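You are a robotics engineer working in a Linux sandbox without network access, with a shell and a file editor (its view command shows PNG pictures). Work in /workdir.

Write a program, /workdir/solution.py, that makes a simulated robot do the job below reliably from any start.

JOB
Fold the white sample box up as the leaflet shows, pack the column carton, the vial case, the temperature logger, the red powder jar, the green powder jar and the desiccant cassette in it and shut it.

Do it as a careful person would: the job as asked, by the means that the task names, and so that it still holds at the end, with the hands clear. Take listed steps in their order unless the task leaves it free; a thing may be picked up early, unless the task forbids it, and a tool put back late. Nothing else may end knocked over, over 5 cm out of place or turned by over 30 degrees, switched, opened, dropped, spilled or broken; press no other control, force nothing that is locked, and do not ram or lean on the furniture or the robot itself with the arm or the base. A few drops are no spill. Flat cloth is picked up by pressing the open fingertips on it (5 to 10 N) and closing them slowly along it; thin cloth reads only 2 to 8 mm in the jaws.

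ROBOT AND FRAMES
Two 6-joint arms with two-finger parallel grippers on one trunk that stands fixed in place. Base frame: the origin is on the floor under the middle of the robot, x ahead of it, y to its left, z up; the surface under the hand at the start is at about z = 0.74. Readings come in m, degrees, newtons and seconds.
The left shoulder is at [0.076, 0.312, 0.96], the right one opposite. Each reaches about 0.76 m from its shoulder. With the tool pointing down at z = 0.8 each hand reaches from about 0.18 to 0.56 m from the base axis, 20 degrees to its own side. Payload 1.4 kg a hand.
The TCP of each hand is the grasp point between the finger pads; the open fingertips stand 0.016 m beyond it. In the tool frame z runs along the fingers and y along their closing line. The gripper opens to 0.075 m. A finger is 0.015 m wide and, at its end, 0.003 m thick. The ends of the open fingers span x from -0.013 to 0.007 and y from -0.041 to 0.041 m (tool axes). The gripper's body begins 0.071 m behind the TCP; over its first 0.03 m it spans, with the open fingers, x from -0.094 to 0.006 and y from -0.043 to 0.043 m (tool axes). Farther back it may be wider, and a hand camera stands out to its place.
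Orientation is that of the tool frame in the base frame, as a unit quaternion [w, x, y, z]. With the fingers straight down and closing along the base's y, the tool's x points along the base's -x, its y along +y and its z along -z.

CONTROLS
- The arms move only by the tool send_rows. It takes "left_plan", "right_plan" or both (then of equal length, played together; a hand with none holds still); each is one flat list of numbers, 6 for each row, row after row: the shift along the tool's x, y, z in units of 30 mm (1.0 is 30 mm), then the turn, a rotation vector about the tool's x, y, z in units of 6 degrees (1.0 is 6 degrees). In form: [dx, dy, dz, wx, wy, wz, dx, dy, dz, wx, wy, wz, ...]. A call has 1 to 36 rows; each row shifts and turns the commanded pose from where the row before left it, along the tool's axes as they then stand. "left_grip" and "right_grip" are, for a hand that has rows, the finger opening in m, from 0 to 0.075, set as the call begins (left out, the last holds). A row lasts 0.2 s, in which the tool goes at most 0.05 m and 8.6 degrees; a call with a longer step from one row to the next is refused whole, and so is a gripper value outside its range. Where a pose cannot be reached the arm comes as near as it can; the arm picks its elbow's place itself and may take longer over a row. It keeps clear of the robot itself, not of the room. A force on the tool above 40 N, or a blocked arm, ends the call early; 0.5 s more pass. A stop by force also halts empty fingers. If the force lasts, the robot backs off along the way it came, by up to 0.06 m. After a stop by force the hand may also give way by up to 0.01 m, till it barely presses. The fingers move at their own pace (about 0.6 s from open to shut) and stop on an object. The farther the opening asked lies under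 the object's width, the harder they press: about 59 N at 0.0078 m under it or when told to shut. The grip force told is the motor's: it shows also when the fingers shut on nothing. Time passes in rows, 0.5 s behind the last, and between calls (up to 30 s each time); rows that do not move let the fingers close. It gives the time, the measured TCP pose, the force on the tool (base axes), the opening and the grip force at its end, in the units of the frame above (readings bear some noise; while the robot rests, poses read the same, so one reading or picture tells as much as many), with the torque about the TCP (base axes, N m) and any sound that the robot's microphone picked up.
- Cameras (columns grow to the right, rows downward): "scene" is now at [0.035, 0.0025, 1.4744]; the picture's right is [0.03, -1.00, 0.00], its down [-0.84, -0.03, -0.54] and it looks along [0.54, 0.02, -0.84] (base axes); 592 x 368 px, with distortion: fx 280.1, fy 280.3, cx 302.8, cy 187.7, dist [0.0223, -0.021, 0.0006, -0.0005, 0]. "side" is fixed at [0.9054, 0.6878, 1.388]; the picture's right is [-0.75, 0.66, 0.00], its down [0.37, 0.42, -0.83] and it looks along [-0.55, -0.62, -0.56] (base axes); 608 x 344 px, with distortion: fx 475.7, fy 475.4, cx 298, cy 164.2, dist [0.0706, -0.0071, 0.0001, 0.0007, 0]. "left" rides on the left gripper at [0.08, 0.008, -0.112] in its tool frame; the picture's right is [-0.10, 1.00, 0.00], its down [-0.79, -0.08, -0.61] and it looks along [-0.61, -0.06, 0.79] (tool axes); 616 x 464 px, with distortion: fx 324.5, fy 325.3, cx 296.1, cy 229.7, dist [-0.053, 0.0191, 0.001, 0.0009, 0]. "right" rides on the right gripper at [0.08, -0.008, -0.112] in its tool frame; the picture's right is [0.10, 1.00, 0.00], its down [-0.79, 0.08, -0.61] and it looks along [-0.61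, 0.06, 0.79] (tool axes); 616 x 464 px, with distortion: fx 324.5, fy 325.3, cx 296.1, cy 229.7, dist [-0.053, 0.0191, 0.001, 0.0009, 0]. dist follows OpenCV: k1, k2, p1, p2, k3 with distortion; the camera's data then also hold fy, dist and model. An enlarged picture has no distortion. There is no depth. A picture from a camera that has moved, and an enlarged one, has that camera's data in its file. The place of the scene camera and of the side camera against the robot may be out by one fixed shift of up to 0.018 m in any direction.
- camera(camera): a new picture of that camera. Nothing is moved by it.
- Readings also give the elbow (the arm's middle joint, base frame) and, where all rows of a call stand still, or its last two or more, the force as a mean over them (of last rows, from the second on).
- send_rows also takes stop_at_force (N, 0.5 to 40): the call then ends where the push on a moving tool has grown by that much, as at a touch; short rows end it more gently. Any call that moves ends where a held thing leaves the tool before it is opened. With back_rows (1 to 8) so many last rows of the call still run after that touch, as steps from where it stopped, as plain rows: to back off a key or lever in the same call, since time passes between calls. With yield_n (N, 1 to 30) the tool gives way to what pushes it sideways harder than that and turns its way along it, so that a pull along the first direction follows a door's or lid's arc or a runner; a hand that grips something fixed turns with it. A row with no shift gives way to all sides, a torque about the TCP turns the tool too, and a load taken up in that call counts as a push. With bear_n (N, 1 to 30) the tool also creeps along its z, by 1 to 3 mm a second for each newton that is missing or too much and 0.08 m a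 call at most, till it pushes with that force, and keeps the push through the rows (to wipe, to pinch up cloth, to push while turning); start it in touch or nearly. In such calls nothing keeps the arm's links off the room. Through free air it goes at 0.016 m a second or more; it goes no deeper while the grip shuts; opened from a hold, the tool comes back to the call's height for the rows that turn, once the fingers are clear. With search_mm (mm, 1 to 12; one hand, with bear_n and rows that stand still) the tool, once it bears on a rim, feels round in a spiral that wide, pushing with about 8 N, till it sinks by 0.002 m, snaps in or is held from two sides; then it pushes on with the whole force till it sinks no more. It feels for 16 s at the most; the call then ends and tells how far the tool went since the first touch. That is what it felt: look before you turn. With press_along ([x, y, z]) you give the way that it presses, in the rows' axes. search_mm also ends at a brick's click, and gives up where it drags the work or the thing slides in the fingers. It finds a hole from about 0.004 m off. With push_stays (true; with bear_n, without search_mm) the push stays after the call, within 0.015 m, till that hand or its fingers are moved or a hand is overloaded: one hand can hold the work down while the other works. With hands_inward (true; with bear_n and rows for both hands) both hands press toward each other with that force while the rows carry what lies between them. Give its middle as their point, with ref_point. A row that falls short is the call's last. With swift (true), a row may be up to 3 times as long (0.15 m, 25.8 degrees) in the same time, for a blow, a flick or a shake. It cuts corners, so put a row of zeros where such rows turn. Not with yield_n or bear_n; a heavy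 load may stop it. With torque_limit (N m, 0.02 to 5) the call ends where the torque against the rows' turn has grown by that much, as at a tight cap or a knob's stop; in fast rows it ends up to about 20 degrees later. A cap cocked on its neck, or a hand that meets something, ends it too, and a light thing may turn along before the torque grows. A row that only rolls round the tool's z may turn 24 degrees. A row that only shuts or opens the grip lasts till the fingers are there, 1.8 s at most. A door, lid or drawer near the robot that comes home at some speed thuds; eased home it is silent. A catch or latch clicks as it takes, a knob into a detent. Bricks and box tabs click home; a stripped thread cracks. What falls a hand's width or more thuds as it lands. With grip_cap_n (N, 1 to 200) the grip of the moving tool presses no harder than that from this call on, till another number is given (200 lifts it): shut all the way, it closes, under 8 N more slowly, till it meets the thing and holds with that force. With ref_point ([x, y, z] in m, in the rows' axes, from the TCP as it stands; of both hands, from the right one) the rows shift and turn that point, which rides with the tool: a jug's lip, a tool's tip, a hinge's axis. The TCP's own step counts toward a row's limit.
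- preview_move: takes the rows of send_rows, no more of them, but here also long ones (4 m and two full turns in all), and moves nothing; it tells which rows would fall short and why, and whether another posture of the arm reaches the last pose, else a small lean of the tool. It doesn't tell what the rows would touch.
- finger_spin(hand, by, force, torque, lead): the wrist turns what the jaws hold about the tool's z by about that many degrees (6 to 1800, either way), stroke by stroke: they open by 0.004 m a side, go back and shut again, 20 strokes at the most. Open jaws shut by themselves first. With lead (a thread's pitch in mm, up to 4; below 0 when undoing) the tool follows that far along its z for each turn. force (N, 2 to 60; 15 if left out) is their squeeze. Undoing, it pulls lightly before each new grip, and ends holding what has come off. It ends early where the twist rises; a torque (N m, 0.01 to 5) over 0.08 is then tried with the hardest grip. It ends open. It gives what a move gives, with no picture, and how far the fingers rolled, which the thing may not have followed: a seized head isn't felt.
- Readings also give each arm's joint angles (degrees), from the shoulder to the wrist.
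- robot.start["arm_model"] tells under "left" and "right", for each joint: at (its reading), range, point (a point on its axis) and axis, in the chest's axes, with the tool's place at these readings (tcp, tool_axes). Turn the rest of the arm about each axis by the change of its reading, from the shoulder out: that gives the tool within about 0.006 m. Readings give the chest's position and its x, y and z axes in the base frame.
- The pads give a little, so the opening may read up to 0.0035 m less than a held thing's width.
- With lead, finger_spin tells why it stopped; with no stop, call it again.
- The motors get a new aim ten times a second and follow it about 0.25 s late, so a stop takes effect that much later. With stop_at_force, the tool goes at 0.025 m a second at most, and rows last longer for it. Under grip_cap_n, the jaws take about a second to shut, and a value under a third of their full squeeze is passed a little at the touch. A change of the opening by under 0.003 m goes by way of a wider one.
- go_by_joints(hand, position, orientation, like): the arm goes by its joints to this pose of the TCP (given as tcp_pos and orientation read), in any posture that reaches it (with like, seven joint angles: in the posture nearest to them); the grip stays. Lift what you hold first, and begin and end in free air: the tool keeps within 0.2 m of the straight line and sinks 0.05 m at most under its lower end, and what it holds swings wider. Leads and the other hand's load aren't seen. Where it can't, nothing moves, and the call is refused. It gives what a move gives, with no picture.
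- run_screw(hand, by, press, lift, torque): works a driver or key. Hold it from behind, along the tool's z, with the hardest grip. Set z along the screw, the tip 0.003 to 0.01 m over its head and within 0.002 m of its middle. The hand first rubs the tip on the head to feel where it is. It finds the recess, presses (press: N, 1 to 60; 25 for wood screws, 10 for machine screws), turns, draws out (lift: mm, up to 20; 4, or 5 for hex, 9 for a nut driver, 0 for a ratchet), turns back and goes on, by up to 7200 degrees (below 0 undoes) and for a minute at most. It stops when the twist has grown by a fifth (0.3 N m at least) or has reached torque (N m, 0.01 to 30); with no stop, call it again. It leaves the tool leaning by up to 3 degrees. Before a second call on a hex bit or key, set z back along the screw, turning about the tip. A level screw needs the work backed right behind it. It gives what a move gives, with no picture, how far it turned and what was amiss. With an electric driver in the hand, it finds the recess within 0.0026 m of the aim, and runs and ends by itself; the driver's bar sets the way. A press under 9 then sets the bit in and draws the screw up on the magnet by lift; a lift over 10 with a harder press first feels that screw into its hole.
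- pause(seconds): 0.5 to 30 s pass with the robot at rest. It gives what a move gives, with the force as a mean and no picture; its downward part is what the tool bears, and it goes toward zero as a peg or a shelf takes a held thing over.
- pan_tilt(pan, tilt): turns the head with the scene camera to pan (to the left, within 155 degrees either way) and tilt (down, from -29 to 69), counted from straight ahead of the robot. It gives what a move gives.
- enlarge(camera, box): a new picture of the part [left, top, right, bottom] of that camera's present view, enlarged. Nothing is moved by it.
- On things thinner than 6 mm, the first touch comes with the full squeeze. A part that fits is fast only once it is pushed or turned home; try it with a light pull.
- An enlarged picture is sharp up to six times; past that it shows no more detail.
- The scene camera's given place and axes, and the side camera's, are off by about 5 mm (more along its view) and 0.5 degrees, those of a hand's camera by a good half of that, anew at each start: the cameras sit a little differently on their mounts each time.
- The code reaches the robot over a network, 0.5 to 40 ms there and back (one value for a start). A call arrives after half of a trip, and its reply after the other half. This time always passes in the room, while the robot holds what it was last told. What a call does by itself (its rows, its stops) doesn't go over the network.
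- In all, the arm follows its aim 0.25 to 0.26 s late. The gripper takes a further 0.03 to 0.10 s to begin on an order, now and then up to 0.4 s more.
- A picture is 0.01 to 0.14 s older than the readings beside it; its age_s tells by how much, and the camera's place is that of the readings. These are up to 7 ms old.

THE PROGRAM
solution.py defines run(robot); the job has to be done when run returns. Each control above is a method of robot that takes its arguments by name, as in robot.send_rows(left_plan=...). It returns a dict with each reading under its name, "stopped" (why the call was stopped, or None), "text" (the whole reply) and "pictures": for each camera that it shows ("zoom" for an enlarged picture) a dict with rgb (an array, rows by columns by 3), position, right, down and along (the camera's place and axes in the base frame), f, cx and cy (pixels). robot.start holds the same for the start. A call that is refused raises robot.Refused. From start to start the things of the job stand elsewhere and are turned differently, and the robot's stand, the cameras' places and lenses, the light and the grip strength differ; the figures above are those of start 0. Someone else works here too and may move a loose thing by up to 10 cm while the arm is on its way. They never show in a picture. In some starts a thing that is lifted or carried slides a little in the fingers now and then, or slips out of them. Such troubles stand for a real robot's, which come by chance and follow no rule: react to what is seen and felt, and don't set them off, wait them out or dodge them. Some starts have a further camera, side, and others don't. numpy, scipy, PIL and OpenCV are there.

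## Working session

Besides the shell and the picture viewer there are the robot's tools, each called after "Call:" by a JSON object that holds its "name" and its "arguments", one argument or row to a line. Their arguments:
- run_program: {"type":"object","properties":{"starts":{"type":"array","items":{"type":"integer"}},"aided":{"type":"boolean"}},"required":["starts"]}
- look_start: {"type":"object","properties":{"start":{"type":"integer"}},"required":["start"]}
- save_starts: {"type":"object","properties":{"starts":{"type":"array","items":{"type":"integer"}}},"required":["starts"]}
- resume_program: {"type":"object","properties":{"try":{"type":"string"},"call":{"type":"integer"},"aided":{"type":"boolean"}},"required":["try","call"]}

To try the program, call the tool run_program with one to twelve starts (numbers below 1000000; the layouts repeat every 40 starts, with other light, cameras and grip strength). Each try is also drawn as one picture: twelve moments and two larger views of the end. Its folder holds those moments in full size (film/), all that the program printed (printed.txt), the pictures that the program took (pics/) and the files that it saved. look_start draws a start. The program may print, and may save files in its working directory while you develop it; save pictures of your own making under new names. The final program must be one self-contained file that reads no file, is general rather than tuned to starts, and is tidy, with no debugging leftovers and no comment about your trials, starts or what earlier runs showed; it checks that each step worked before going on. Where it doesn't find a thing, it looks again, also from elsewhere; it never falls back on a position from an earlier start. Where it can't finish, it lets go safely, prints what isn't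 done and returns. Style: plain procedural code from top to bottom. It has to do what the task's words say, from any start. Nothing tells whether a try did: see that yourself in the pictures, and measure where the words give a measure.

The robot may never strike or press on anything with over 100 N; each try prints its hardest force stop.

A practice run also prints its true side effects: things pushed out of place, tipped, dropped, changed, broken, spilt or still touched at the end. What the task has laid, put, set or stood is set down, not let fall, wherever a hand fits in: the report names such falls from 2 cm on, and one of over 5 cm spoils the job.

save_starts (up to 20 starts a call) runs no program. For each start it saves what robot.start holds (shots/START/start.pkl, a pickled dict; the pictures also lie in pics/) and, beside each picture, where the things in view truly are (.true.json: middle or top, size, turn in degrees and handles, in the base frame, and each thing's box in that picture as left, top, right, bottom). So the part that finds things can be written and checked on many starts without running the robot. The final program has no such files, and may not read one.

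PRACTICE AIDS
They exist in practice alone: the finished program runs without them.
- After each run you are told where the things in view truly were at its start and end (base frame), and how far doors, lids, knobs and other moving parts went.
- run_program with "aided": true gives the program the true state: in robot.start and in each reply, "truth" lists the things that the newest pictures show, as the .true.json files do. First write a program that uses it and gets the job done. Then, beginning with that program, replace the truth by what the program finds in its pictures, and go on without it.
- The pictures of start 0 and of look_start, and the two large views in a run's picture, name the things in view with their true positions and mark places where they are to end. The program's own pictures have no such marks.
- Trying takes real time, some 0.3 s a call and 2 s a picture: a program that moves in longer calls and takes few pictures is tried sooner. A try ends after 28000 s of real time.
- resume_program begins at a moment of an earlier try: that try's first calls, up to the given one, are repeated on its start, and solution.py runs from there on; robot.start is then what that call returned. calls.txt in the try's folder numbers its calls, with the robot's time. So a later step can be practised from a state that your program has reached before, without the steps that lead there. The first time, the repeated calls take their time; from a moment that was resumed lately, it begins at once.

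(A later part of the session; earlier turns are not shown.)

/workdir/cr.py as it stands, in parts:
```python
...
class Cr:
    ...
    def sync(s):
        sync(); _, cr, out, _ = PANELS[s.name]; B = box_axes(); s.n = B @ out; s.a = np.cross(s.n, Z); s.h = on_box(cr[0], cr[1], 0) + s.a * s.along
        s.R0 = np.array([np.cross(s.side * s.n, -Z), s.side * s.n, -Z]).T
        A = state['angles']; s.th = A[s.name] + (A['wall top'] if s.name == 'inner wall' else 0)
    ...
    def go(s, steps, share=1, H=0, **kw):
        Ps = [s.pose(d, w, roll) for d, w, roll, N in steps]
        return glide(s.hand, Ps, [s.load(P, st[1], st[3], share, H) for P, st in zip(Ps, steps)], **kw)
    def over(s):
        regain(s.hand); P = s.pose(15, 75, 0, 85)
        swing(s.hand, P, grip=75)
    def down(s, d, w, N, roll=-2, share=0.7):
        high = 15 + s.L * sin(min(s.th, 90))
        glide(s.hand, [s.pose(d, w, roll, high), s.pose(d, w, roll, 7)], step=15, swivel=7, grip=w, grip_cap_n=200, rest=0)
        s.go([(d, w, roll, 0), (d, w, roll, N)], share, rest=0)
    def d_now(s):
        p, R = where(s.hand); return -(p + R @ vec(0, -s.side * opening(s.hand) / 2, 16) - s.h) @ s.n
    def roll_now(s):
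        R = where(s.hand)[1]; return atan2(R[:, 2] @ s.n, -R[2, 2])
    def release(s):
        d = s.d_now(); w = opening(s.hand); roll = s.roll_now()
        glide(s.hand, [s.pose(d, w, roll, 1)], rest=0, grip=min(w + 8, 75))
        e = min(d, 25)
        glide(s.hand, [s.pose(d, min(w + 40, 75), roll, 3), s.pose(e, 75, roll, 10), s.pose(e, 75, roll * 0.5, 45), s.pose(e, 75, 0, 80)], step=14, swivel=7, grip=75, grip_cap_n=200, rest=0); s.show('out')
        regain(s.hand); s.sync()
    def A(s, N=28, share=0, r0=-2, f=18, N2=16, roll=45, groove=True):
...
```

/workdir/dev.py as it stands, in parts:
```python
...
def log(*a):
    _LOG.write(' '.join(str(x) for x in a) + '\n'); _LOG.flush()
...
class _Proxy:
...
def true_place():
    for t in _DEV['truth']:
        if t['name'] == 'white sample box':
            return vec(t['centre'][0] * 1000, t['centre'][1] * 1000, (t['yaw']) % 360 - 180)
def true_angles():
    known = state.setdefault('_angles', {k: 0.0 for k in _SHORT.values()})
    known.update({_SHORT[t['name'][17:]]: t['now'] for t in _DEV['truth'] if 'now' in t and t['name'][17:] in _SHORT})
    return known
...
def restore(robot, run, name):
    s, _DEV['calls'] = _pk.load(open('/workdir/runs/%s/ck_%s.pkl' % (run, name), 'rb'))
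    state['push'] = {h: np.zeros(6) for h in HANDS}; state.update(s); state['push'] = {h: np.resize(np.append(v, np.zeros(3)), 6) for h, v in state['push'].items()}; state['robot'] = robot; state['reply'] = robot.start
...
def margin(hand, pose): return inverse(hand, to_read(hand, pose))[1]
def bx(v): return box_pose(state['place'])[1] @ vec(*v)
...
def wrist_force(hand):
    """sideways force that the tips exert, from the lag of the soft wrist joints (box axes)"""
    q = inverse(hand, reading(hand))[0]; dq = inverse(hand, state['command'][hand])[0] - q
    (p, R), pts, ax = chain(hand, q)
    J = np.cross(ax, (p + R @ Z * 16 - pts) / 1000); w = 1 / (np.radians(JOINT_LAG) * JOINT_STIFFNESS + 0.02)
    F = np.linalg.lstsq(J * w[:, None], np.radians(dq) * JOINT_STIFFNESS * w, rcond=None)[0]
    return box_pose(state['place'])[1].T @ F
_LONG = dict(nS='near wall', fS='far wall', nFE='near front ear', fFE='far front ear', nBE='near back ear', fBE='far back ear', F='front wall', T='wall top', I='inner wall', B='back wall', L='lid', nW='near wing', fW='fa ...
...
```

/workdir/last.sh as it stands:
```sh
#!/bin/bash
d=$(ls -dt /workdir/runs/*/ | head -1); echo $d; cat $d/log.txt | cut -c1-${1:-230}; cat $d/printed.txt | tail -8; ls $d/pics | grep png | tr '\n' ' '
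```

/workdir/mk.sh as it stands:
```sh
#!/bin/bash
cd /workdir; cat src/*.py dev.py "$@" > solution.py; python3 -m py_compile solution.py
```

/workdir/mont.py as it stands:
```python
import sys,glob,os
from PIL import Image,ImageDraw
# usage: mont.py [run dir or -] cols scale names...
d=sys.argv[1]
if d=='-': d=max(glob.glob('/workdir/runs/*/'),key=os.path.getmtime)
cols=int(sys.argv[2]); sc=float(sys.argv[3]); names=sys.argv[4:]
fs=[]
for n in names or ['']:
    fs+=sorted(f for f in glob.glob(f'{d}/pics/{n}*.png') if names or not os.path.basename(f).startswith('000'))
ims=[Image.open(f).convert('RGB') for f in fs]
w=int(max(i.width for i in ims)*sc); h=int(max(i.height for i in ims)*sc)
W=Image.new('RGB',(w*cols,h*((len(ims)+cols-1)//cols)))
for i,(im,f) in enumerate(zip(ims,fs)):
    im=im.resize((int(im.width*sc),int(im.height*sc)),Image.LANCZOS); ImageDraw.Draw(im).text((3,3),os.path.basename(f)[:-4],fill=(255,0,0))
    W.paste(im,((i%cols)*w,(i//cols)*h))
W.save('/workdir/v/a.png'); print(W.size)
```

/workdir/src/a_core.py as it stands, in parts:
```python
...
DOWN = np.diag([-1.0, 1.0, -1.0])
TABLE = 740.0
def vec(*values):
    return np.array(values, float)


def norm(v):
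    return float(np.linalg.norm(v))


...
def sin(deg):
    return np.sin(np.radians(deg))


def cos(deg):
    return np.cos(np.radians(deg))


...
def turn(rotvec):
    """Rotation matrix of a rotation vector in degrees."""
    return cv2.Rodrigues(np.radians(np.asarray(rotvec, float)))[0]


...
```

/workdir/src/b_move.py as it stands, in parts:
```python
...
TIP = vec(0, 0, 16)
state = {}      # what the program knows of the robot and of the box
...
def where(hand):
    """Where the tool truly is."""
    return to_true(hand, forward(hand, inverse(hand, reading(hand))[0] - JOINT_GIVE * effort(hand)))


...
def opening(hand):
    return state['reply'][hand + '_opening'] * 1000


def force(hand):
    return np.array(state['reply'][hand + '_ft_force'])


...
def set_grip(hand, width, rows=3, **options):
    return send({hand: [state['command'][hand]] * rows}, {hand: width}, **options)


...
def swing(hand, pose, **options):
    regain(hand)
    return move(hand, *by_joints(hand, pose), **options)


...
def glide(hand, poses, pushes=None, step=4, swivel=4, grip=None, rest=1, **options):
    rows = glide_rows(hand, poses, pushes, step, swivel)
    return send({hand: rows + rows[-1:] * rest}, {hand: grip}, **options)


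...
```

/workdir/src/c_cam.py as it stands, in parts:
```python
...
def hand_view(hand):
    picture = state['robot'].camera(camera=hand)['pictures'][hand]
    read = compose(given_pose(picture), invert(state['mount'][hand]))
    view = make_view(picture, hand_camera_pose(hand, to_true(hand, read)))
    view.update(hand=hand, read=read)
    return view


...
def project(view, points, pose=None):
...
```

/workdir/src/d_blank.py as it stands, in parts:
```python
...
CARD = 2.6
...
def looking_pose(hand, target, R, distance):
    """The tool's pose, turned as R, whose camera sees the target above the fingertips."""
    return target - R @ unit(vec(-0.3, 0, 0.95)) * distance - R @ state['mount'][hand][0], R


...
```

```bash
cd /workdir && cat > e14.py <<'E'
def run(robot):
    robot = _Proxy(robot); restore(robot, '008_start17', 'cal'); sync()
    P = vec(380, -40, 900)
    Rr = turn(X * 50) @ turn(Z * 90) @ DOWN
    swing('right', (P - Rr @ TIP, Rr), grip=16, rest=3)
    for k, (lean, spin) in enumerate(((-40, -90), (-10, -90))):
        Rl = turn(X * lean) @ turn(Z * spin) @ DOWN
        pose = looking_pose('left', P, Rl, 190)
        log(margin('left', pose), pose[0])
        swing('left', pose, rest=3, grip=75)
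        v = hand_view('left'); q = project(v, where('right')[0] + where('right')[1] @ vec(0, 0, 8))
        robot.enlarge(camera='left', box=[int(q[0] - 52), int(q[1] - 39), int(q[0] + 52), int(q[1] + 39)])
    v = hand_view('right'); q = project(v, where('right')[0] + where('right')[1] @ vec(0, 0, 8))
    robot.enlarge(camera='right', box=[int(q[0] - 52), int(q[1] - 39), int(q[0] + 52), int(q[1] + 39)])
E
./mk.sh cr.py e14.py; python3 mont.py runs/003_start0 2 1.0 002 004 008 009
```

```text
(1232, 928)
```

View /workdir/v/a.png

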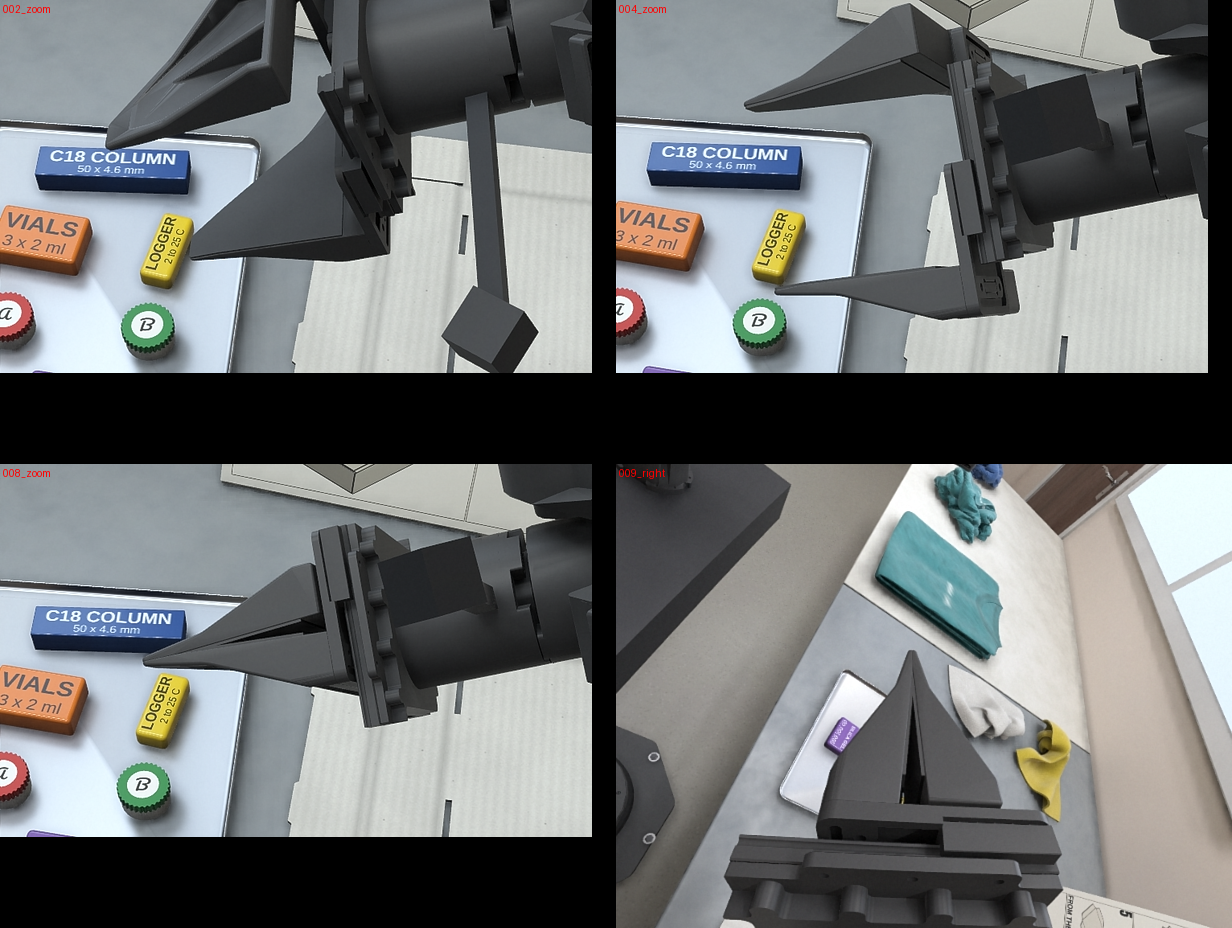

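Call:
{"name": "resume_program", "arguments": {
  "try": "008_start17",
  "call": 34,
  "aided": true
}}

```text
start 17: the program ran to its end; ended at 78 s after 9 calls; force stops 0; side effects: none; picture: runs/024_start17/film.png
truly, at the start (base frame, m): white sample box middle [0.433, -0.177, 0.741], turned 175.0 degrees; column carton middle [0.537, 0.143, 0.754], turned -93.0 degrees; white sample box inside top [0.433, -0.178, 0.743], turned 175.0 degrees; vial case middle [0.471, 0.191, 0.754], turned -102.0 degrees; temperature logger middle [0.462, 0.098, 0.752], turned -16.0 degrees; red powder jar middle [0.4, 0.206, 0.754], turned -96.0 degrees; green powder jar middle [0.39, 0.107, 0.754], turned -96.0 degrees; desiccant cassette middle [0.338, 0.162, 0.753], turned -101.0 degrees; steel sample tray middle [0.437, 0.152, 0.746], turned -96.0 degrees; white sample box right front ear middle [0.317, -0.054, 0.741], turned to -0.0 degrees (shut 90.0, open 0.0); white sample box right side middle [0.307, -0.166, 0.741], turned to 0.0 degrees (shut 90.0, open 0.0); white sample box inner wall middle [0.446, -0.012, 0.741], turned to -0.0 degrees (shut 90.0, open 0.0); white sample box wall top middle [0.444, -0.039, 0.741], turned to -0.0 degrees (shut 90.0, open 0.0); white sample box front wall middle [0.442, -0.066, 0.741], turned to -0.0 degrees (shut 90.0, open 0.0); white sample box right back ear middle [0.299, -0.276, 0.741], turned to 0.0 degrees (shut 90.0, open 0.0); white sample box back wall middle [0.424, -0.287, 0.741], turned to -0.0 degrees (shut 90.0, open 0.0)
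truly, at the end (base frame, m): white sample box middle [0.433, -0.177, 0.741], turned 175.0 degrees; column carton middle [0.537, 0.143, 0.754], turned -93.0 degrees; white sample box inside top [0.433, -0.178, 0.743], turned 175.0 degrees; vial case middle [0.471, 0.191, 0.754], turned -102.0 degrees; temperature logger middle [0.462, 0.098, 0.752], turned -16.0 degrees; red powder jar middle [0.4, 0.206, 0.754], turned -96.0 degrees; green powder jar middle [0.39, 0.107, 0.754], turned -96.0 degrees; desiccant cassette middle [0.338, 0.162, 0.753], turned -101.0 degrees; white sample box front wall middle [0.442, -0.066, 0.741], turned to -0.0 degrees (shut 90.0, open 0.0); white sample box wall top middle [0.444, -0.039, 0.741], turned to -0.0 degrees (shut 90.0, open 0.0); white sample box right front ear middle [0.317, -0.054, 0.741], turned to -0.0 degrees (shut 90.0, open 0.0); white sample box inner wall middle [0.446, -0.012, 0.741], turned to -0.0 degrees (shut 90.0, open 0.0); white sample box right side middle [0.307, -0.166, 0.741], turned to 0.0 degrees (shut 90.0, open 0.0); white sample box left front ear middle [0.567, -0.075, 0.741], turned to -0.0 degrees (shut 90.0, open 0.0); white sample box left side middle [0.558, -0.187, 0.741], turned to 0.0 degrees (shut 90.0, open 0.0); steel sample tray middle [0.437, 0.152, 0.746], turned -96.0 degrees
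truly, parts that move: white sample box right front ear turns from 90 (shut) to 0 (open) degrees: -0 at the start, -0 to -0 on the way, -0 at the end; white sample box right side turns from 90 (shut) to 0 (open) degrees: 0 at the start, 0 to 0 on the way, 0 at the end; white sample box inner wall turns from 90 (shut) to 0 (open) degrees: -0 at the start, -0 to -0 on the way, -0 at the end; white sample box wall top turns from 90 (shut) to 0 (open) degrees: -0 at the start, -0 to -0 on the way, -0 at the end; white sample box front wall turns from 90 (shut) to 0 (open) degrees: -0 at the start, -0 to -0 on the way, -0 at the end; white sample box right back ear turns from 90 (shut) to 0 (open) degrees: 0 at the start, 0 to 0 on the way, 0 at the end; white sample box back wall turns from 90 (shut) to 0 (open) degrees: -0 at the start, -0 to -0 on the way, -0 at the end; white sample box right lid wing turns from 90 (shut) to 0 (open) degrees: 0 at the start, 0 to 0 on the way, 0 at the end
```

```bash
cd /workdir && ./last.sh 150; python3 mont.py - 3 0.8
```

```text
/workdir/runs/024_start17/
42.83466486407612 [372.5 -13.3 967.9]
-7.627050418550624 [372.5 -50.8 972.2]
  #39 TEXT ['left hand out of reach, approached as far as the arm can: row 4 (row 4: the arm would meet the other arm; short by 0.005 m and 4.0 degree
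049_left.png 050_zoom.png 052_left.png 053_zoom.png 054_right.png 055_zoom.png (1476, 742)
```

View /workdir/v/a.png

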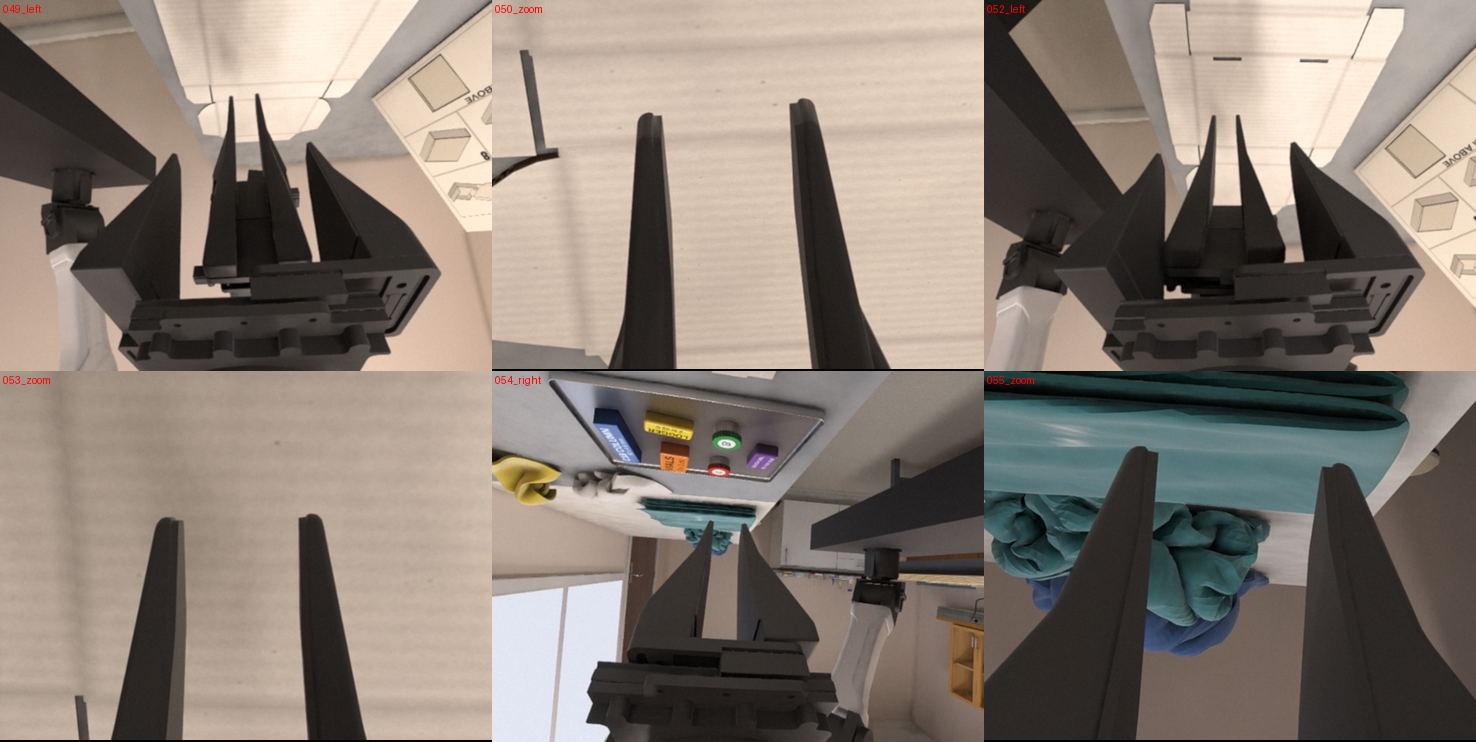

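```bash
cd /workdir && cat > e15.py <<'E'
def run(robot):
    robot = _Proxy(robot); restore(robot, '008_start17', 'cal'); sync()
    k = Cr('far wall', along=0, side=-1); k.over()
    def sh(tag):
        p, R = where('right'); F = bx(wrist_force('right')); A = true_angles()
        zs = [(p + R @ vec(0, s * k.side * opening('right') / 2, 16))[2] - TABLE for s in (-1, 1)]
        log(tag, 'd %.1f zpin %.2f zedge %.2f roll %.1f H %.1f N %.1f o %.1f g %.1f th %.1f' % (k.d_now(), zs[0], zs[1], k.roll_now(), F @ k.n, -F[2], opening('right'), state['reply']['right_grip_force'], A[[a for a, b in _LONG.items() if b == k.name][0]]), true_place())
    k = Cr('near wall', along=0, side=1); k.over()
    for d, z in ((-75, -CARD), (50, 0)):
        glide('right', [k.pose(d, 0, 0, 30), k.pose(d, 0, 0, z + 5)], step=15, grip=0, grip_cap_n=20)
        for N in (1, 4, 8, 14, 20, 27, 14, 4):
            P = k.pose(d, 0, 0, z); glide('right', [P], [-Z * N], rest=2); sh('N%d' % N)
        glide('right', [k.pose(d, 0, 0, 30)], step=15)
    for N, f, share in ((10, 5, 0), (24, 8, 0)):
        k.sync(); log('--', N, f)
        k.down(14, k.L + 21, 6, share=0); sh('down')
        k.go([(14, k.L + 14, -2, 6)], share=0, grip=0, grip_cap_n=f, rest=4); sh('shut')
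        w = opening('right'); d = k.d_now()
        k.go([(d, w, -2, N)], share=0, rest=2); sh('press')
        k.go([(d, w, -2, N)], share=1, rest=2); sh('share')
        for r in (-1, 0, 1, 2, 3, 5, 7, 10):
            k.go([(d, w, r, N)], rest=0); sh('r%d' % r)
            if opening('right') < w - 6: break
        k.release()
E
./mk.sh cr.py e15.py
```

```text
(no output)
```

Call:
{"name": "resume_program", "arguments": {
  "try": "008_start17",
  "call": 34,
  "aided": true
}}

```text
start 17: the program ran to its end; ended at 137 s after 50 calls; force stops 0; side effects: none; picture: runs/025_start17/film.png
truly, at the start (base frame, m): white sample box middle [0.433, -0.177, 0.741], turned 175.0 degrees; column carton middle [0.537, 0.143, 0.754], turned -93.0 degrees; white sample box inside top [0.433, -0.178, 0.743], turned 175.0 degrees; vial case middle [0.471, 0.191, 0.754], turned -102.0 degrees; temperature logger middle [0.462, 0.098, 0.752], turned -16.0 degrees; red powder jar middle [0.4, 0.206, 0.754], turned -96.0 degrees; green powder jar middle [0.39, 0.107, 0.754], turned -96.0 degrees; desiccant cassette middle [0.338, 0.162, 0.753], turned -101.0 degrees; steel sample tray middle [0.437, 0.152, 0.746], turned -96.0 degrees; white sample box right front ear middle [0.317, -0.054, 0.741], turned to -0.0 degrees (shut 90.0, open 0.0); white sample box right side middle [0.307, -0.166, 0.741], turned to 0.0 degrees (shut 90.0, open 0.0); white sample box inner wall middle [0.446, -0.012, 0.741], turned to -0.0 degrees (shut 90.0, open 0.0); white sample box wall top middle [0.444, -0.039, 0.741], turned to -0.0 degrees (shut 90.0, open 0.0); white sample box front wall middle [0.442, -0.066, 0.741], turned to -0.0 degrees (shut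 90.0, open 0.0); white sample box right back ear middle [0.299, -0.276, 0.741], turned to 0.0 degrees (shut 90.0, open 0.0); white sample box back wall middle [0.424, -0.287, 0.741], turned to -0.0 degrees (shut 90.0, open 0.0)
truly, at the end (base frame, m): white sample box middle [0.431, -0.176, 0.742], turned 175.0 degrees; column carton middle [0.537, 0.143, 0.754], turned -93.0 degrees; white sample box inside top [0.431, -0.177, 0.743], turned 175.0 degrees; vial case middle [0.471, 0.191, 0.754], turned -102.0 degrees; temperature logger middle [0.462, 0.098, 0.752], turned -16.0 degrees; red powder jar middle [0.4, 0.206, 0.754], turned -96.0 degrees; green powder jar middle [0.39, 0.107, 0.754], turned -96.0 degrees; desiccant cassette middle [0.338, 0.162, 0.753], turned -101.0 degrees; white sample box right side middle [0.305, -0.166, 0.742], turned to 0.1 degrees (shut 90.0, open 0.0); white sample box right back ear middle [0.297, -0.276, 0.742], turned to 0.1 degrees (shut 90.0, open 0.0); white sample box right front ear middle [0.315, -0.054, 0.742], turned to 0.0 degrees (shut 90.0, open 0.0); white sample box back wall middle [0.422, -0.286, 0.742], turned to -0.0 degrees (shut 90.0, open 0.0); white sample box front wall middle [0.44, -0.065, 0.742], turned to 0.0 degrees (shut 90.0, open 0.0); white sample box wall top middle [0.442, -0.038, 0.742], turned to 0.0 degrees (shut 90.0, open 0.0); white sample box right lid wing middle [0.298, -0.385, 0.742], turned to 0.0 degrees (shut 90.0, open 0.0); white sample box inner wall middle [0.444, -0.011, 0.742], turned to 0.0 degrees (shut 90.0, open 0.0)
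truly, parts that move: white sample box right front ear turns from 90 (shut) to 0 (open) degrees: -0 at the start, -0 to -0 on the way, 0 at the end; white sample box right side turns from 90 (shut) to 0 (open) degrees: 0 at the start, 0 to 11 on the way, 0.1 at the end; white sample box inner wall turns from 90 (shut) to 0 (open) degrees: -0 at the start, -0 to -0 on the way, 0 at the end; white sample box wall top turns from 90 (shut) to 0 (open) degrees: -0 at the start, -0 to -0 on the way, 0 at the end; white sample box front wall turns from 90 (shut) to 0 (open) degrees: -0 at the start, -0 to 0.1 on the way, 0 at the end; white sample box right back ear turns from 90 (shut) to 0 (open) degrees: 0 at the start, 0 to 0.1 on the way, 0.1 at the end; white sample box back wall turns from 90 (shut) to 0 (open) degrees: -0 at the start, -0 to 0.1 on the way, -0 at the end; white sample box right lid wing turns from 90 (shut) to 0 (open) degrees: 0 at the start, 0 to 0 on the way, 0 at the end
```

```bash
cd /workdir && ./last.sh 150
```

```text
/workdir/runs/025_start17/
== far wall side -1 along 0 margin 18
== near wall side 1 along 0 margin 5
N1 d -75.8 zpin 0.23 zedge 0.23 roll 0.1 H 0.0 N 4.3 o 0.0 g 2.3 th 0.0 [ 433. -177.   -5.]
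N4 d -76.0 zpin 0.30 zedge 0.30 roll 0.2 H -0.2 N 5.1 o 0.0 g 3.0 th 0.0 [ 433. -177.   -5.]
N8 d -76.0 zpin 0.06 zedge 0.06 roll 0.2 H -0.2 N 9.5 o 0.0 g 2.2 th 0.0 [ 433. -177.   -5.]
N14 d -76.4 zpin -0.22 zedge -0.22 roll 0.3 H -0.1 N 14.5 o 0.0 g 2.6 th 0.0 [ 433. -177.   -5.]
N20 d -76.6 zpin -0.36 zedge -0.36 roll 0.4 H -0.2 N 19.8 o 0.0 g 3.0 th 0.0 [ 433. -177.   -5.]
N27 d -77.1 zpin -0.95 zedge -0.95 roll 0.4 H -0.3 N 27.0 o 0.0 g 3.1 th 0.0 [ 433. -177.   -5.]
N14 d -76.2 zpin 0.10 zedge 0.10 roll 0.3 H -0.1 N 12.7 o 0.0 g 2.5 th 0.0 [ 433. -177.   -5.]
N4 d -75.8 zpin 0.26 zedge 0.26 roll 0.2 H 0.0 N 3.5 o 0.0 g 2.7 th 0.0 [ 433. -177.   -5.]
N1 d 48.0 zpin 3.84 zedge 3.84 roll 0.5 H -0.9 N 2.5 o 0.0 g 2.8 th 0.0 [ 433. -177.   -5.]
N4 d 47.5 zpin 3.20 zedge 3.20 roll 0.5 H -0.9 N 7.0 o 0.0 g 2.8 th 0.0 [ 433. -177.   -5.]
N8 d 47.4 zpin 2.80 zedge 2.80 roll 0.6 H -1.2 N 10.9 o 0.0 g 2.2 th 0.0 [ 433. -177.   -5.]
N14 d 47.0 zpin 2.05 zedge 2.05 roll 0.6 H -1.3 N 15.9 o 0.0 g 2.7 th 0.0 [ 433. -177.   -5.]
N20 d 46.4 zpin 1.78 zedge 1.78 roll 0.8 H -1.5 N 21.6 o 0.0 g 2.8 th 0.0 [ 433. -177.   -5.]
N27 d 45.6 zpin 0.78 zedge 0.78 roll 1.3 H -2.0 N 29.3 o 0.0 g 2.5 th 0.1 [ 433. -177.   -5.]
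N14 d 46.9 zpin 2.14 zedge 2.14 roll 0.4 H -1.2 N 15.4 o 0.0 g 2.2 th 0.1 [ 433. -177.   -5.]
N4 d 48.2 zpin 3.33 zedge 3.33 roll 0.4 H -0.8 N 5.4 o 0.0 g 2.8 th 0.1 [ 433. -177.   -5.]
-- 10 5
down d 12.9 zpin 2.99 zedge 1.04 roll -1.6 H -0.7 N 7.4 o 69.4 g 0.0 th 0.1 [ 433. -177.   -5.]
shut d 12.4 zpin 2.63 zedge 0.73 roll -1.8 H -0.9 N 8.7 o 61.1 g 4.3 th 0.2 [ 432. -176.   -5.]
press d 11.7 zpin 2.37 zedge 0.10 roll -2.1 H 0.0 N 10.1 o 61.1 g 3.9 th 0.0 [ 432. -176.   -5.]
share d 11.9 zpin 2.20 zedge 0.23 roll -1.9 H 1.0 N 12.6 o 61.1 g 4.8 th 0.5 [ 432. -176.   -5.]
r-1 d 12.4 zpin 2.37 zedge 0.99 roll -1.3 H 1.2 N 12.3 o 61.1 g 3.6 th 1.0 [ 432. -176.   -5.]
r0 d 12.6 zpin 2.44 zedge 2.02 roll -0.4 H 1.1 N 12.7 o 61.1 g 3.8 th 2.3 [ 432. -176.   -5.]
r1 d 12.6 zpin 2.20 zedge 2.93 roll 0.7 H 1.1 N 12.7 o 61.1 g 4.3 th 3.7 [ 432. -176.   -5.]
r2 d 12.5 zpin 2.25 zedge 4.05 roll 1.7 H 1.0 N 13.4 o 61.1 g 3.5 th 5.0 [ 432. -176.   -5.]
r3 d 12.6 zpin 2.14 zedge 4.92 roll 2.6 H 1.1 N 13.2 o 61.1 g 3.4 th 5.9 [ 432. -176.   -5.]
r5 d 9.6 zpin 2.80 zedge 6.37 roll 4.3 H 1.5 N 11.8 o 48.1 g 0.1 th 0.7 [ 430. -175.   -4.]
#69 out d 10.1 z 82.4 roll -0.1 H 0.3 N -3.8 f 1 o 75.0 g 0 | nS=1 box [ 430. -176.   -4.]
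-- 24 8
down d 11.6 zpin 2.38 zedge 0.61 roll -1.4 H -0.8 N 10.6 o 69.9 g 0.0 th 0.7 [ 430. -176.   -4.]
shut d 9.8 zpin 2.75 zedge 1.13 roll -1.6 H -1.0 N 8.0 o 58.7 g 5.0 th 1.1 [ 429. -175.   -4.]
press d 8.1 zpin 1.12 zedge -1.22 roll -2.3 H -0.5 N 25.8 o 58.7 g 6.1 th 0.0 [ 429. -175.   -4.]
share d 8.3 zpin 0.44 zedge -1.56 roll -2.0 H 2.4 N 28.3 o 58.7 g 5.3 th 0.5 [ 429. -175.   -4.]
r-1 d 9.5 zpin 0.32 zedge -1.01 roll -1.3 H 2.2 N 30.5 o 58.7 g 5.5 th 1.5 [ 429. -175.   -4.]
r0 d 9.4 zpin 1.17 zedge 0.54 roll -0.6 H 2.4 N 26.9 o 58.7 g 4.9 th 2.4 [ 429. -175.   -4.]
r1 d 9.2 zpin 0.49 zedge 1.06 roll 0.6 H 2.3 N 29.8 o 58.5 g 4.6 th 3.8 [ 429. -175.   -4.]
r2 d 9.0 zpin 0.85 zedge 2.83 roll 1.9 H 2.3 N 28.2 o 58.5 g 4.7 th 5.3 [ 429. -175.   -4.]
r3 d 8.7 zpin 1.13 zedge 3.85 roll 2.7 H 2.3 N 27.4 o 57.8 g 6.8 th 6.4 [ 429. -175.   -4.]
r5 d 8.2 zpin 0.71 zedge 5.68 roll 5.0 H 2.3 N 28.8 o 57.6 g 6.4 th 8.8 [ 429. -175.   -4.]
r7 d 8.4 zpin 0.86 zedge 7.51 roll 6.7 H 2.4 N 28.3 o 57.4 g 5.5 th 11.0 [ 429. -175.   -4.]
r10 d 5.6 zpin 0.84 zedge 7.72 roll 9.5 H 2.7 N 26.0 o 41.8 g 0.1 th 0.1 [ 428. -175.   -4.]
#84 out d 4.5 z 83.1 roll -0.1 H 0.2 N -1.2 f 3 o 74.7 g 0 |  box [ 431. -176.   -5.]ls: cannot access '/workdir/runs/025_start17//pics': No such file or directory
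```

```bash
cd /workdir
cat > e16.py <<'E'
def sh(k, tag):
    p, R = where('right'); A = true_angles(); nm = [a for a, b in _LONG.items() if b == k.name][0]
    zs = [(p + R @ vec(0, s * k.side * opening('right') / 2, 16))[2] - TABLE for s in (-1, 1)]
    log(tag, 'd %.1f zp %.1f ze %.1f r %.1f f %.0f o %.1f g %.0f th %.1f' % (k.d_now(), zs[0], zs[1], k.roll_now(), norm(force('right')), opening('right'), state['reply']['right_grip_force'], A[nm] + (A['T'] if nm == 'I' else 0)), 'box', (true_place() - state['place'])[:2] @ k.n[:2] // 1)
def run(robot):
    robot = _Proxy(robot); restore(robot, '008_start17', 'cal'); sync()
    for name, N, H, f in (('near wall', 24, -6, 16), ('far wall', 20, -5, 14), ('near wing', 24, -6, 18), ('far wing', 24, -3, 14), ('lid flap', 26, -7, 20), ('inner wall', 24, -6, 16)):
        k = Cr(name); k.over(); log('--', N, H, f)
        d = 68 - k.L
        k.down(d, 75, 6, share=0)
        k.go([(d, 68, -2, 6)], share=0, grip=0, grip_cap_n=5, rest=3)
        w = opening('right'); d = k.d_now()
        k.go([(d, w, -2.5, N)], share=0.5, H=H, rest=1); sh(k, 'press')
        set_grip('right', 0, rows=3, grip_cap_n=f); sh(k, 'firm')
        w0 = opening('right')
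        def w_of(r): return d * cos(r) + np.sqrt(max(k.L ** 2 - (d * sin(r)) ** 2, 0))
        for r in (3, 7, 11, 15, 19, 24, 30, 36):
            E = f if r < 20 else f * (1 - (r - 19) / 40)
            k.go([(d, w0 + w_of(r) - w_of(0), r, N if r < 20 else N - (r - 19) / 3)], H=H, rest=0, grip=0, grip_cap_n=max(E - N * sin(r) / 2 + 2 * min(r, 15) / 15, 2)); sh(k, 'r%d' % r)
            if opening('right') < w0 + w_of(r) - w_of(0) - 14: break
        k.release()
E
./mk.sh cr.py e16.py
```

```text
(no output)
```

Call:
{"name": "resume_program", "arguments": {
  "try": "008_start17",
  "call": 34,
  "aided": true
}}

```text
start 17: the program ran to its end; ended at 211 s after 87 calls; force stops 0; side effects: none; picture: runs/026_start17/film.png
truly, at the start (base frame, m): white sample box middle [0.433, -0.177, 0.741], turned 175.0 degrees; column carton middle [0.537, 0.143, 0.754], turned -93.0 degrees; white sample box inside top [0.433, -0.178, 0.743], turned 175.0 degrees; vial case middle [0.471, 0.191, 0.754], turned -102.0 degrees; temperature logger middle [0.462, 0.098, 0.752], turned -16.0 degrees; red powder jar middle [0.4, 0.206, 0.754], turned -96.0 degrees; green powder jar middle [0.39, 0.107, 0.754], turned -96.0 degrees; desiccant cassette middle [0.338, 0.162, 0.753], turned -101.0 degrees; steel sample tray middle [0.437, 0.152, 0.746], turned -96.0 degrees; white sample box right front ear middle [0.317, -0.054, 0.741], turned to -0.0 degrees (shut 90.0, open 0.0); white sample box right side middle [0.307, -0.166, 0.741], turned to 0.0 degrees (shut 90.0, open 0.0); white sample box inner wall middle [0.446, -0.012, 0.741], turned to -0.0 degrees (shut 90.0, open 0.0); white sample box wall top middle [0.444, -0.039, 0.741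], turned to -0.0 degrees (shut 90.0, open 0.0); white sample box front wall middle [0.442, -0.066, 0.741], turned to -0.0 degrees (shut 90.0, open 0.0); white sample box right back ear middle [0.299, -0.276, 0.741], turned to 0.0 degrees (shut 90.0, open 0.0); white sample box back wall middle [0.424, -0.287, 0.741], turned to -0.0 degrees (shut 90.0, open 0.0)
truly, at the end (base frame, m): white sample box middle [0.434, -0.176, 0.742], turned 174.0 degrees; column carton middle [0.537, 0.143, 0.754], turned -93.0 degrees; white sample box inside top [0.433, -0.178, 0.743], turned 174.0 degrees; vial case middle [0.471, 0.191, 0.754], turned -102.0 degrees; temperature logger middle [0.462, 0.098, 0.752], turned -16.0 degrees; red powder jar middle [0.4, 0.206, 0.754], turned -96.0 degrees; green powder jar middle [0.39, 0.107, 0.754], turned -96.0 degrees; desiccant cassette middle [0.338, 0.162, 0.753], turned -101.0 degrees; white sample box inner wall middle [0.45, -0.012, 0.744], turned to -0.1 degrees (shut 90.0, open 0.0); white sample box wall top middle [0.447, -0.039, 0.742], turned to 5.4 degrees (shut 90.0, open 0.0); white sample box front wall middle [0.445, -0.066, 0.741], turned to -0.0 degrees (shut 90.0, open 0.0); white sample box right front ear middle [0.321, -0.052, 0.748], turned to -0.0 degrees (shut 90.0, open 0.0); white sample box left front ear middle [0.569, -0.077, 0.748], turned to 0.3 degrees (shut 90.0, open 0.0); steel sample tray middle [0.437, 0.152, 0.746], turned -96.0 degrees; white sample box right side middle [0.309, -0.164, 0.748], turned to 15.1 degrees (shut 90.0, open 0.0); white sample box left side middle [0.558, -0.189, 0.748], turned to 14.6 degrees (shut 90.0, open 0.0)
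truly, parts that move: white sample box right front ear turns from 90 (shut) to 0 (open) degrees: -0 at the start, -0 to -0 on the way, -0 at the end; white sample box right side turns from 90 (shut) to 0 (open) degrees: 0 at the start, 0 to 34.4 on the way, 15.1 at the end; white sample box inner wall turns from 90 (shut) to 0 (open) degrees: -0 at the start, -0.3 to 15.1 on the way, -0.1 at the end; white sample box wall top turns from 90 (shut) to 0 (open) degrees: -0 at the start, -0 to 19.9 on the way, 5.4 at the end; white sample box front wall turns from 90 (shut) to 0 (open) degrees: -0 at the start, -0.2 to 0.2 on the way, -0 at the end; white sample box right back ear turns from 90 (shut) to 0 (open) degrees: 0 at the start, 0 to 0.1 on the way, 0 at the end; white sample box back wall turns from 90 (shut) to 0 (open) degrees: -0 at the start, -0.1 to 0.1 on the way, -0 at the end; white sample box right lid wing turns from 90 (shut) to 0 (open) degrees: 0 at the start, 0 to 41.8 on the way, 17 at the end
```

```bash
cd /workdir && ./last.sh 150
```

```text
/workdir/runs/026_start17/
== near wall side 1 along 0 margin 5
-- 24 -6 16
press d 12.8 zp 1.6 ze -0.5 r -1.9 f 24 o 63.8 g 6 th 0.0 box 2.0
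firm d 11.9 zp 1.4 ze -0.5 r -1.8 f 25 o 62.8 g 14 th 0.0 box 2.0
r3 d 12.9 zp 1.6 ze 5.0 r 3.1 f 27 o 62.5 g 12 th 6.7 box 1.0
r7 d 12.3 zp 2.1 ze 10.1 r 7.4 f 27 o 62.2 g 10 th 12.1 box 1.0
r11 d 12.0 zp 2.5 ze 14.8 r 11.5 f 27 o 61.6 g 15 th 17.7 box 1.0
r15 d 11.5 zp 3.3 ze 19.8 r 15.7 f 28 o 61.2 g 13 th 22.9 box 1.0
r19 d 11.6 zp 3.8 ze 23.9 r 19.4 f 27 o 60.7 g 9 th 27.9 box 1.0
r24 d 10.6 zp 4.9 ze 29.4 r 24.6 f 25 o 58.9 g 9 th 34.4 box 1.0
r30 d 9.4 zp 6.3 ze 21.4 r 28.9 f 20 o 31.3 g 0 th 15.2 box -2.0
#49 out d 8.7 z 82.2 roll 0.3 H 0.1 N -1.5 f 2 o 75.0 g 0 | nS=15 box [ 435. -176.   -5.]
== far wall side -1 along 20 margin 22
-- 20 -5 14
press d 19.0 zp -0.5 ze -3.7 r -2.7 f 23 o 68.5 g 3 th 0.1 box 0.0
firm d 18.8 zp -0.5 ze -3.7 r -2.7 f 23 o 68.1 g 13 th 0.1 box 0.0
r3 d 21.3 zp -0.8 ze 2.0 r 2.4 f 23 o 67.8 g 12 th 7.6 box 0.0
r7 d 22.5 zp -1.0 ze 6.0 r 6.0 f 23 o 67.5 g 10 th 12.9 box 0.0
r11 d 23.5 zp -1.4 ze 9.5 r 9.3 f 23 o 66.9 g 14 th 18.0 box 0.0
r15 d 23.0 zp -1.6 ze 14.1 r 13.7 f 24 o 66.3 g 11 th 23.8 box 0.0
r19 d 22.7 zp -1.2 ze 19.2 r 18.1 f 22 o 65.4 g 10 th 30.1 box 0.0
r24 d 22.5 zp -0.8 ze 24.3 r 23.1 f 20 o 64.0 g 8 th 36.9 box 0.0
r30 d 21.2 zp -0.1 ze 16.9 r 27.4 f 17 o 37.0 g 0 th 14.7 box 0.0
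#64 out d 21.4 z 81.7 roll 0.3 H -0.6 N -0.6 f 3 o 75.0 g 0 | nS~15 fS=15 box [ 434. -176.   -5.]
== near wing side 1 along 0 margin 11
-- 24 -6 18
press d 22.4 zp 1.3 ze -0.7 r -1.8 f 25 o 63.6 g 6 th 0.0 box -1.0
firm d 19.9 zp 1.6 ze -0.5 r -2.0 f 25 o 60.4 g 15 th 0.1 box -1.0
r3 d 19.6 zp 1.5 ze 6.2 r 4.6 f 30 o 60.0 g 14 th 10.0 box -1.0
r7 d 19.2 zp 1.9 ze 10.6 r 8.4 f 29 o 59.5 g 14 th 15.8 box -1.0
r11 d 18.7 zp 2.4 ze 15.2 r 12.5 f 27 o 58.9 g 15 th 22.0 box -1.0
r15 d 17.7 zp 3.3 ze 20.1 r 16.9 f 25 o 57.8 g 14 th 28.4 box -1.0
r19 d 17.4 zp 3.6 ze 23.5 r 20.5 f 27 o 57.0 g 12 th 33.8 box -1.0
r24 d 15.9 zp 5.1 ze 29.4 r 26.5 f 25 o 54.6 g 9 th 41.8 box -1.0
r30 d 16.8 zp 6.1 ze 18.4 r 29.6 f 20 o 25.0 g 0 th 17.0 box -1.0
#79 out d 16.2 z 80.4 roll 0.0 H 0.4 N -3.1 f 2 o 75.0 g 0 | nS=15 fS~15 nW=17 box [ 434. -176.   -5.]
== far wing side 1 along 0 margin 33
-- 24 -3 14
press d 27.3 zp -0.3 ze -3.4 r -2.7 f 26 o 66.6 g 6 th 0.0 box 1.0
firm d 26.7 zp -0.2 ze -3.3 r -2.7 f 26 o 65.8 g 12 th 0.1 box 1.0
r3 d 28.4 zp -0.5 ze 2.5 r 2.6 f 26 o 65.4 g 9 th 9.1 box 1.0
r7 d 28.6 zp -0.8 ze 6.6 r 6.5 f 26 o 64.8 g 14 th 15.4 box 1.0
r11 d 29.2 zp -1.1 ze 10.4 r 10.4 f 26 o 64.2 g 11 th 21.8 box 1.0
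r15 d 28.4 zp -1.1 ze 1.3 r 9.9 f 26 o 13.8 g 0 th 6.4 box 1.0
#91 out d 24.7 z 83.2 roll 0.3 H -0.4 N 0.2 f 3 o 74.8 g 0 | nS~15 fS=15 nW=17 fW=6 box [ 433. -175.   -6.]
== lid flap side -1 along 0 margin 45
-- 26 -7 20
press d 21.5 zp 1.3 ze -1.2 r -2.2 f 30 o 65.0 g 4 th 0.1 box 3.0
firm d 19.9 zp 1.1 ze -1.2 r -2.0 f 28 o 62.8 g 17 th 0.3 box 3.0
r3 d 21.0 zp 0.7 ze 3.4 r 2.5 f 29 o 62.5 g 16 th 7.7 box 2.0
r7 d 20.6 zp 0.7 ze 8.4 r 7.1 f 28 o 61.9 g 16 th 14.9 box 2.0
r11 d 20.6 zp 0.8 ze 11.9 r 10.5 f 29 o 61.3 g 16 th 20.5 box 2.0
r15 d 20.4 zp 1.0 ze 16.6 r 14.9 f 28 o 60.4 g 16 th 27.7 box 2.0
r19 d 19.4 zp 1.3 ze 20.5 r 19.1 f 28 o 58.7 g 12 th 34.0 box 2.0
r24 d 18.1 zp 1.6 ze 24.6 r 24.2 f 26 o 56.3 g 10 th 40.8 box 2.0
r30 d 16.9 zp 2.5 ze 15.2 r 28.9 f 25 o 26.4 g 0 th 19.1 box 2.0
#106 out d 17.0 z 81.8 roll 0.4 H 0.1 N 0.1 f 1 o 75.0 g 0 | nS=15 fS~15 nW=17 fW=6 LF=19 box [ 433. -176.   -6.]
== inner wall side 1 along 0 margin 26
-- 24 -6 16
press d 21.4 zp -0.0 ze -2.5 r -2.2 f 27 o 66.9 g 3 th 0.1 box 0.0
firm d 21.3 zp -0.0 ze -2.6 r -2.2 f 27 o 66.6 g 14 th 0.1 box 0.0
r3 d 22.9 zp -0.0 ze 3.0 r 2.6 f 26 o 66.3 g 12 th 6.9 box 0.0
r7 d 23.2 zp -0.2 ze 7.5 r 6.7 f 27 o 66.0 g 10 th 12.5 box 0.0
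r11 d 23.5 zp -0.5 ze 11.0 r 10.1 f 25 o 65.5 g 15 th 17.3 box 0.0
r15 d 23.2 zp -0.4 ze 15.7 r 14.4 f 27 o 65.0 g 13 th 23.0 box 0.0
r19 d 23.9 zp -0.5 ze 19.3 r 17.9 f 26 o 64.5 g 10 th 28.0 box 0.0
r24 d 22.7 zp 0.2 ze 25.3 r 23.7 f 23 o 62.5 g 10 th 35.0 box 0.0
r30 d 21.4 zp 1.4 ze 21.7 r 29.0 f 21 o 41.8 g 0 th 5.2 box 0.0
#121 out d 21.7 z 81.0 roll 0.5 H -0.5 N -0.7 f 4 o 74.8 g 0 | nS=15 fS=15 T=5 nW~17 fW~6 LF~19 box [ 434. -176.   -6.]ls: cannot access '/workdir/runs/026_start17//pics': No such file or directory
```

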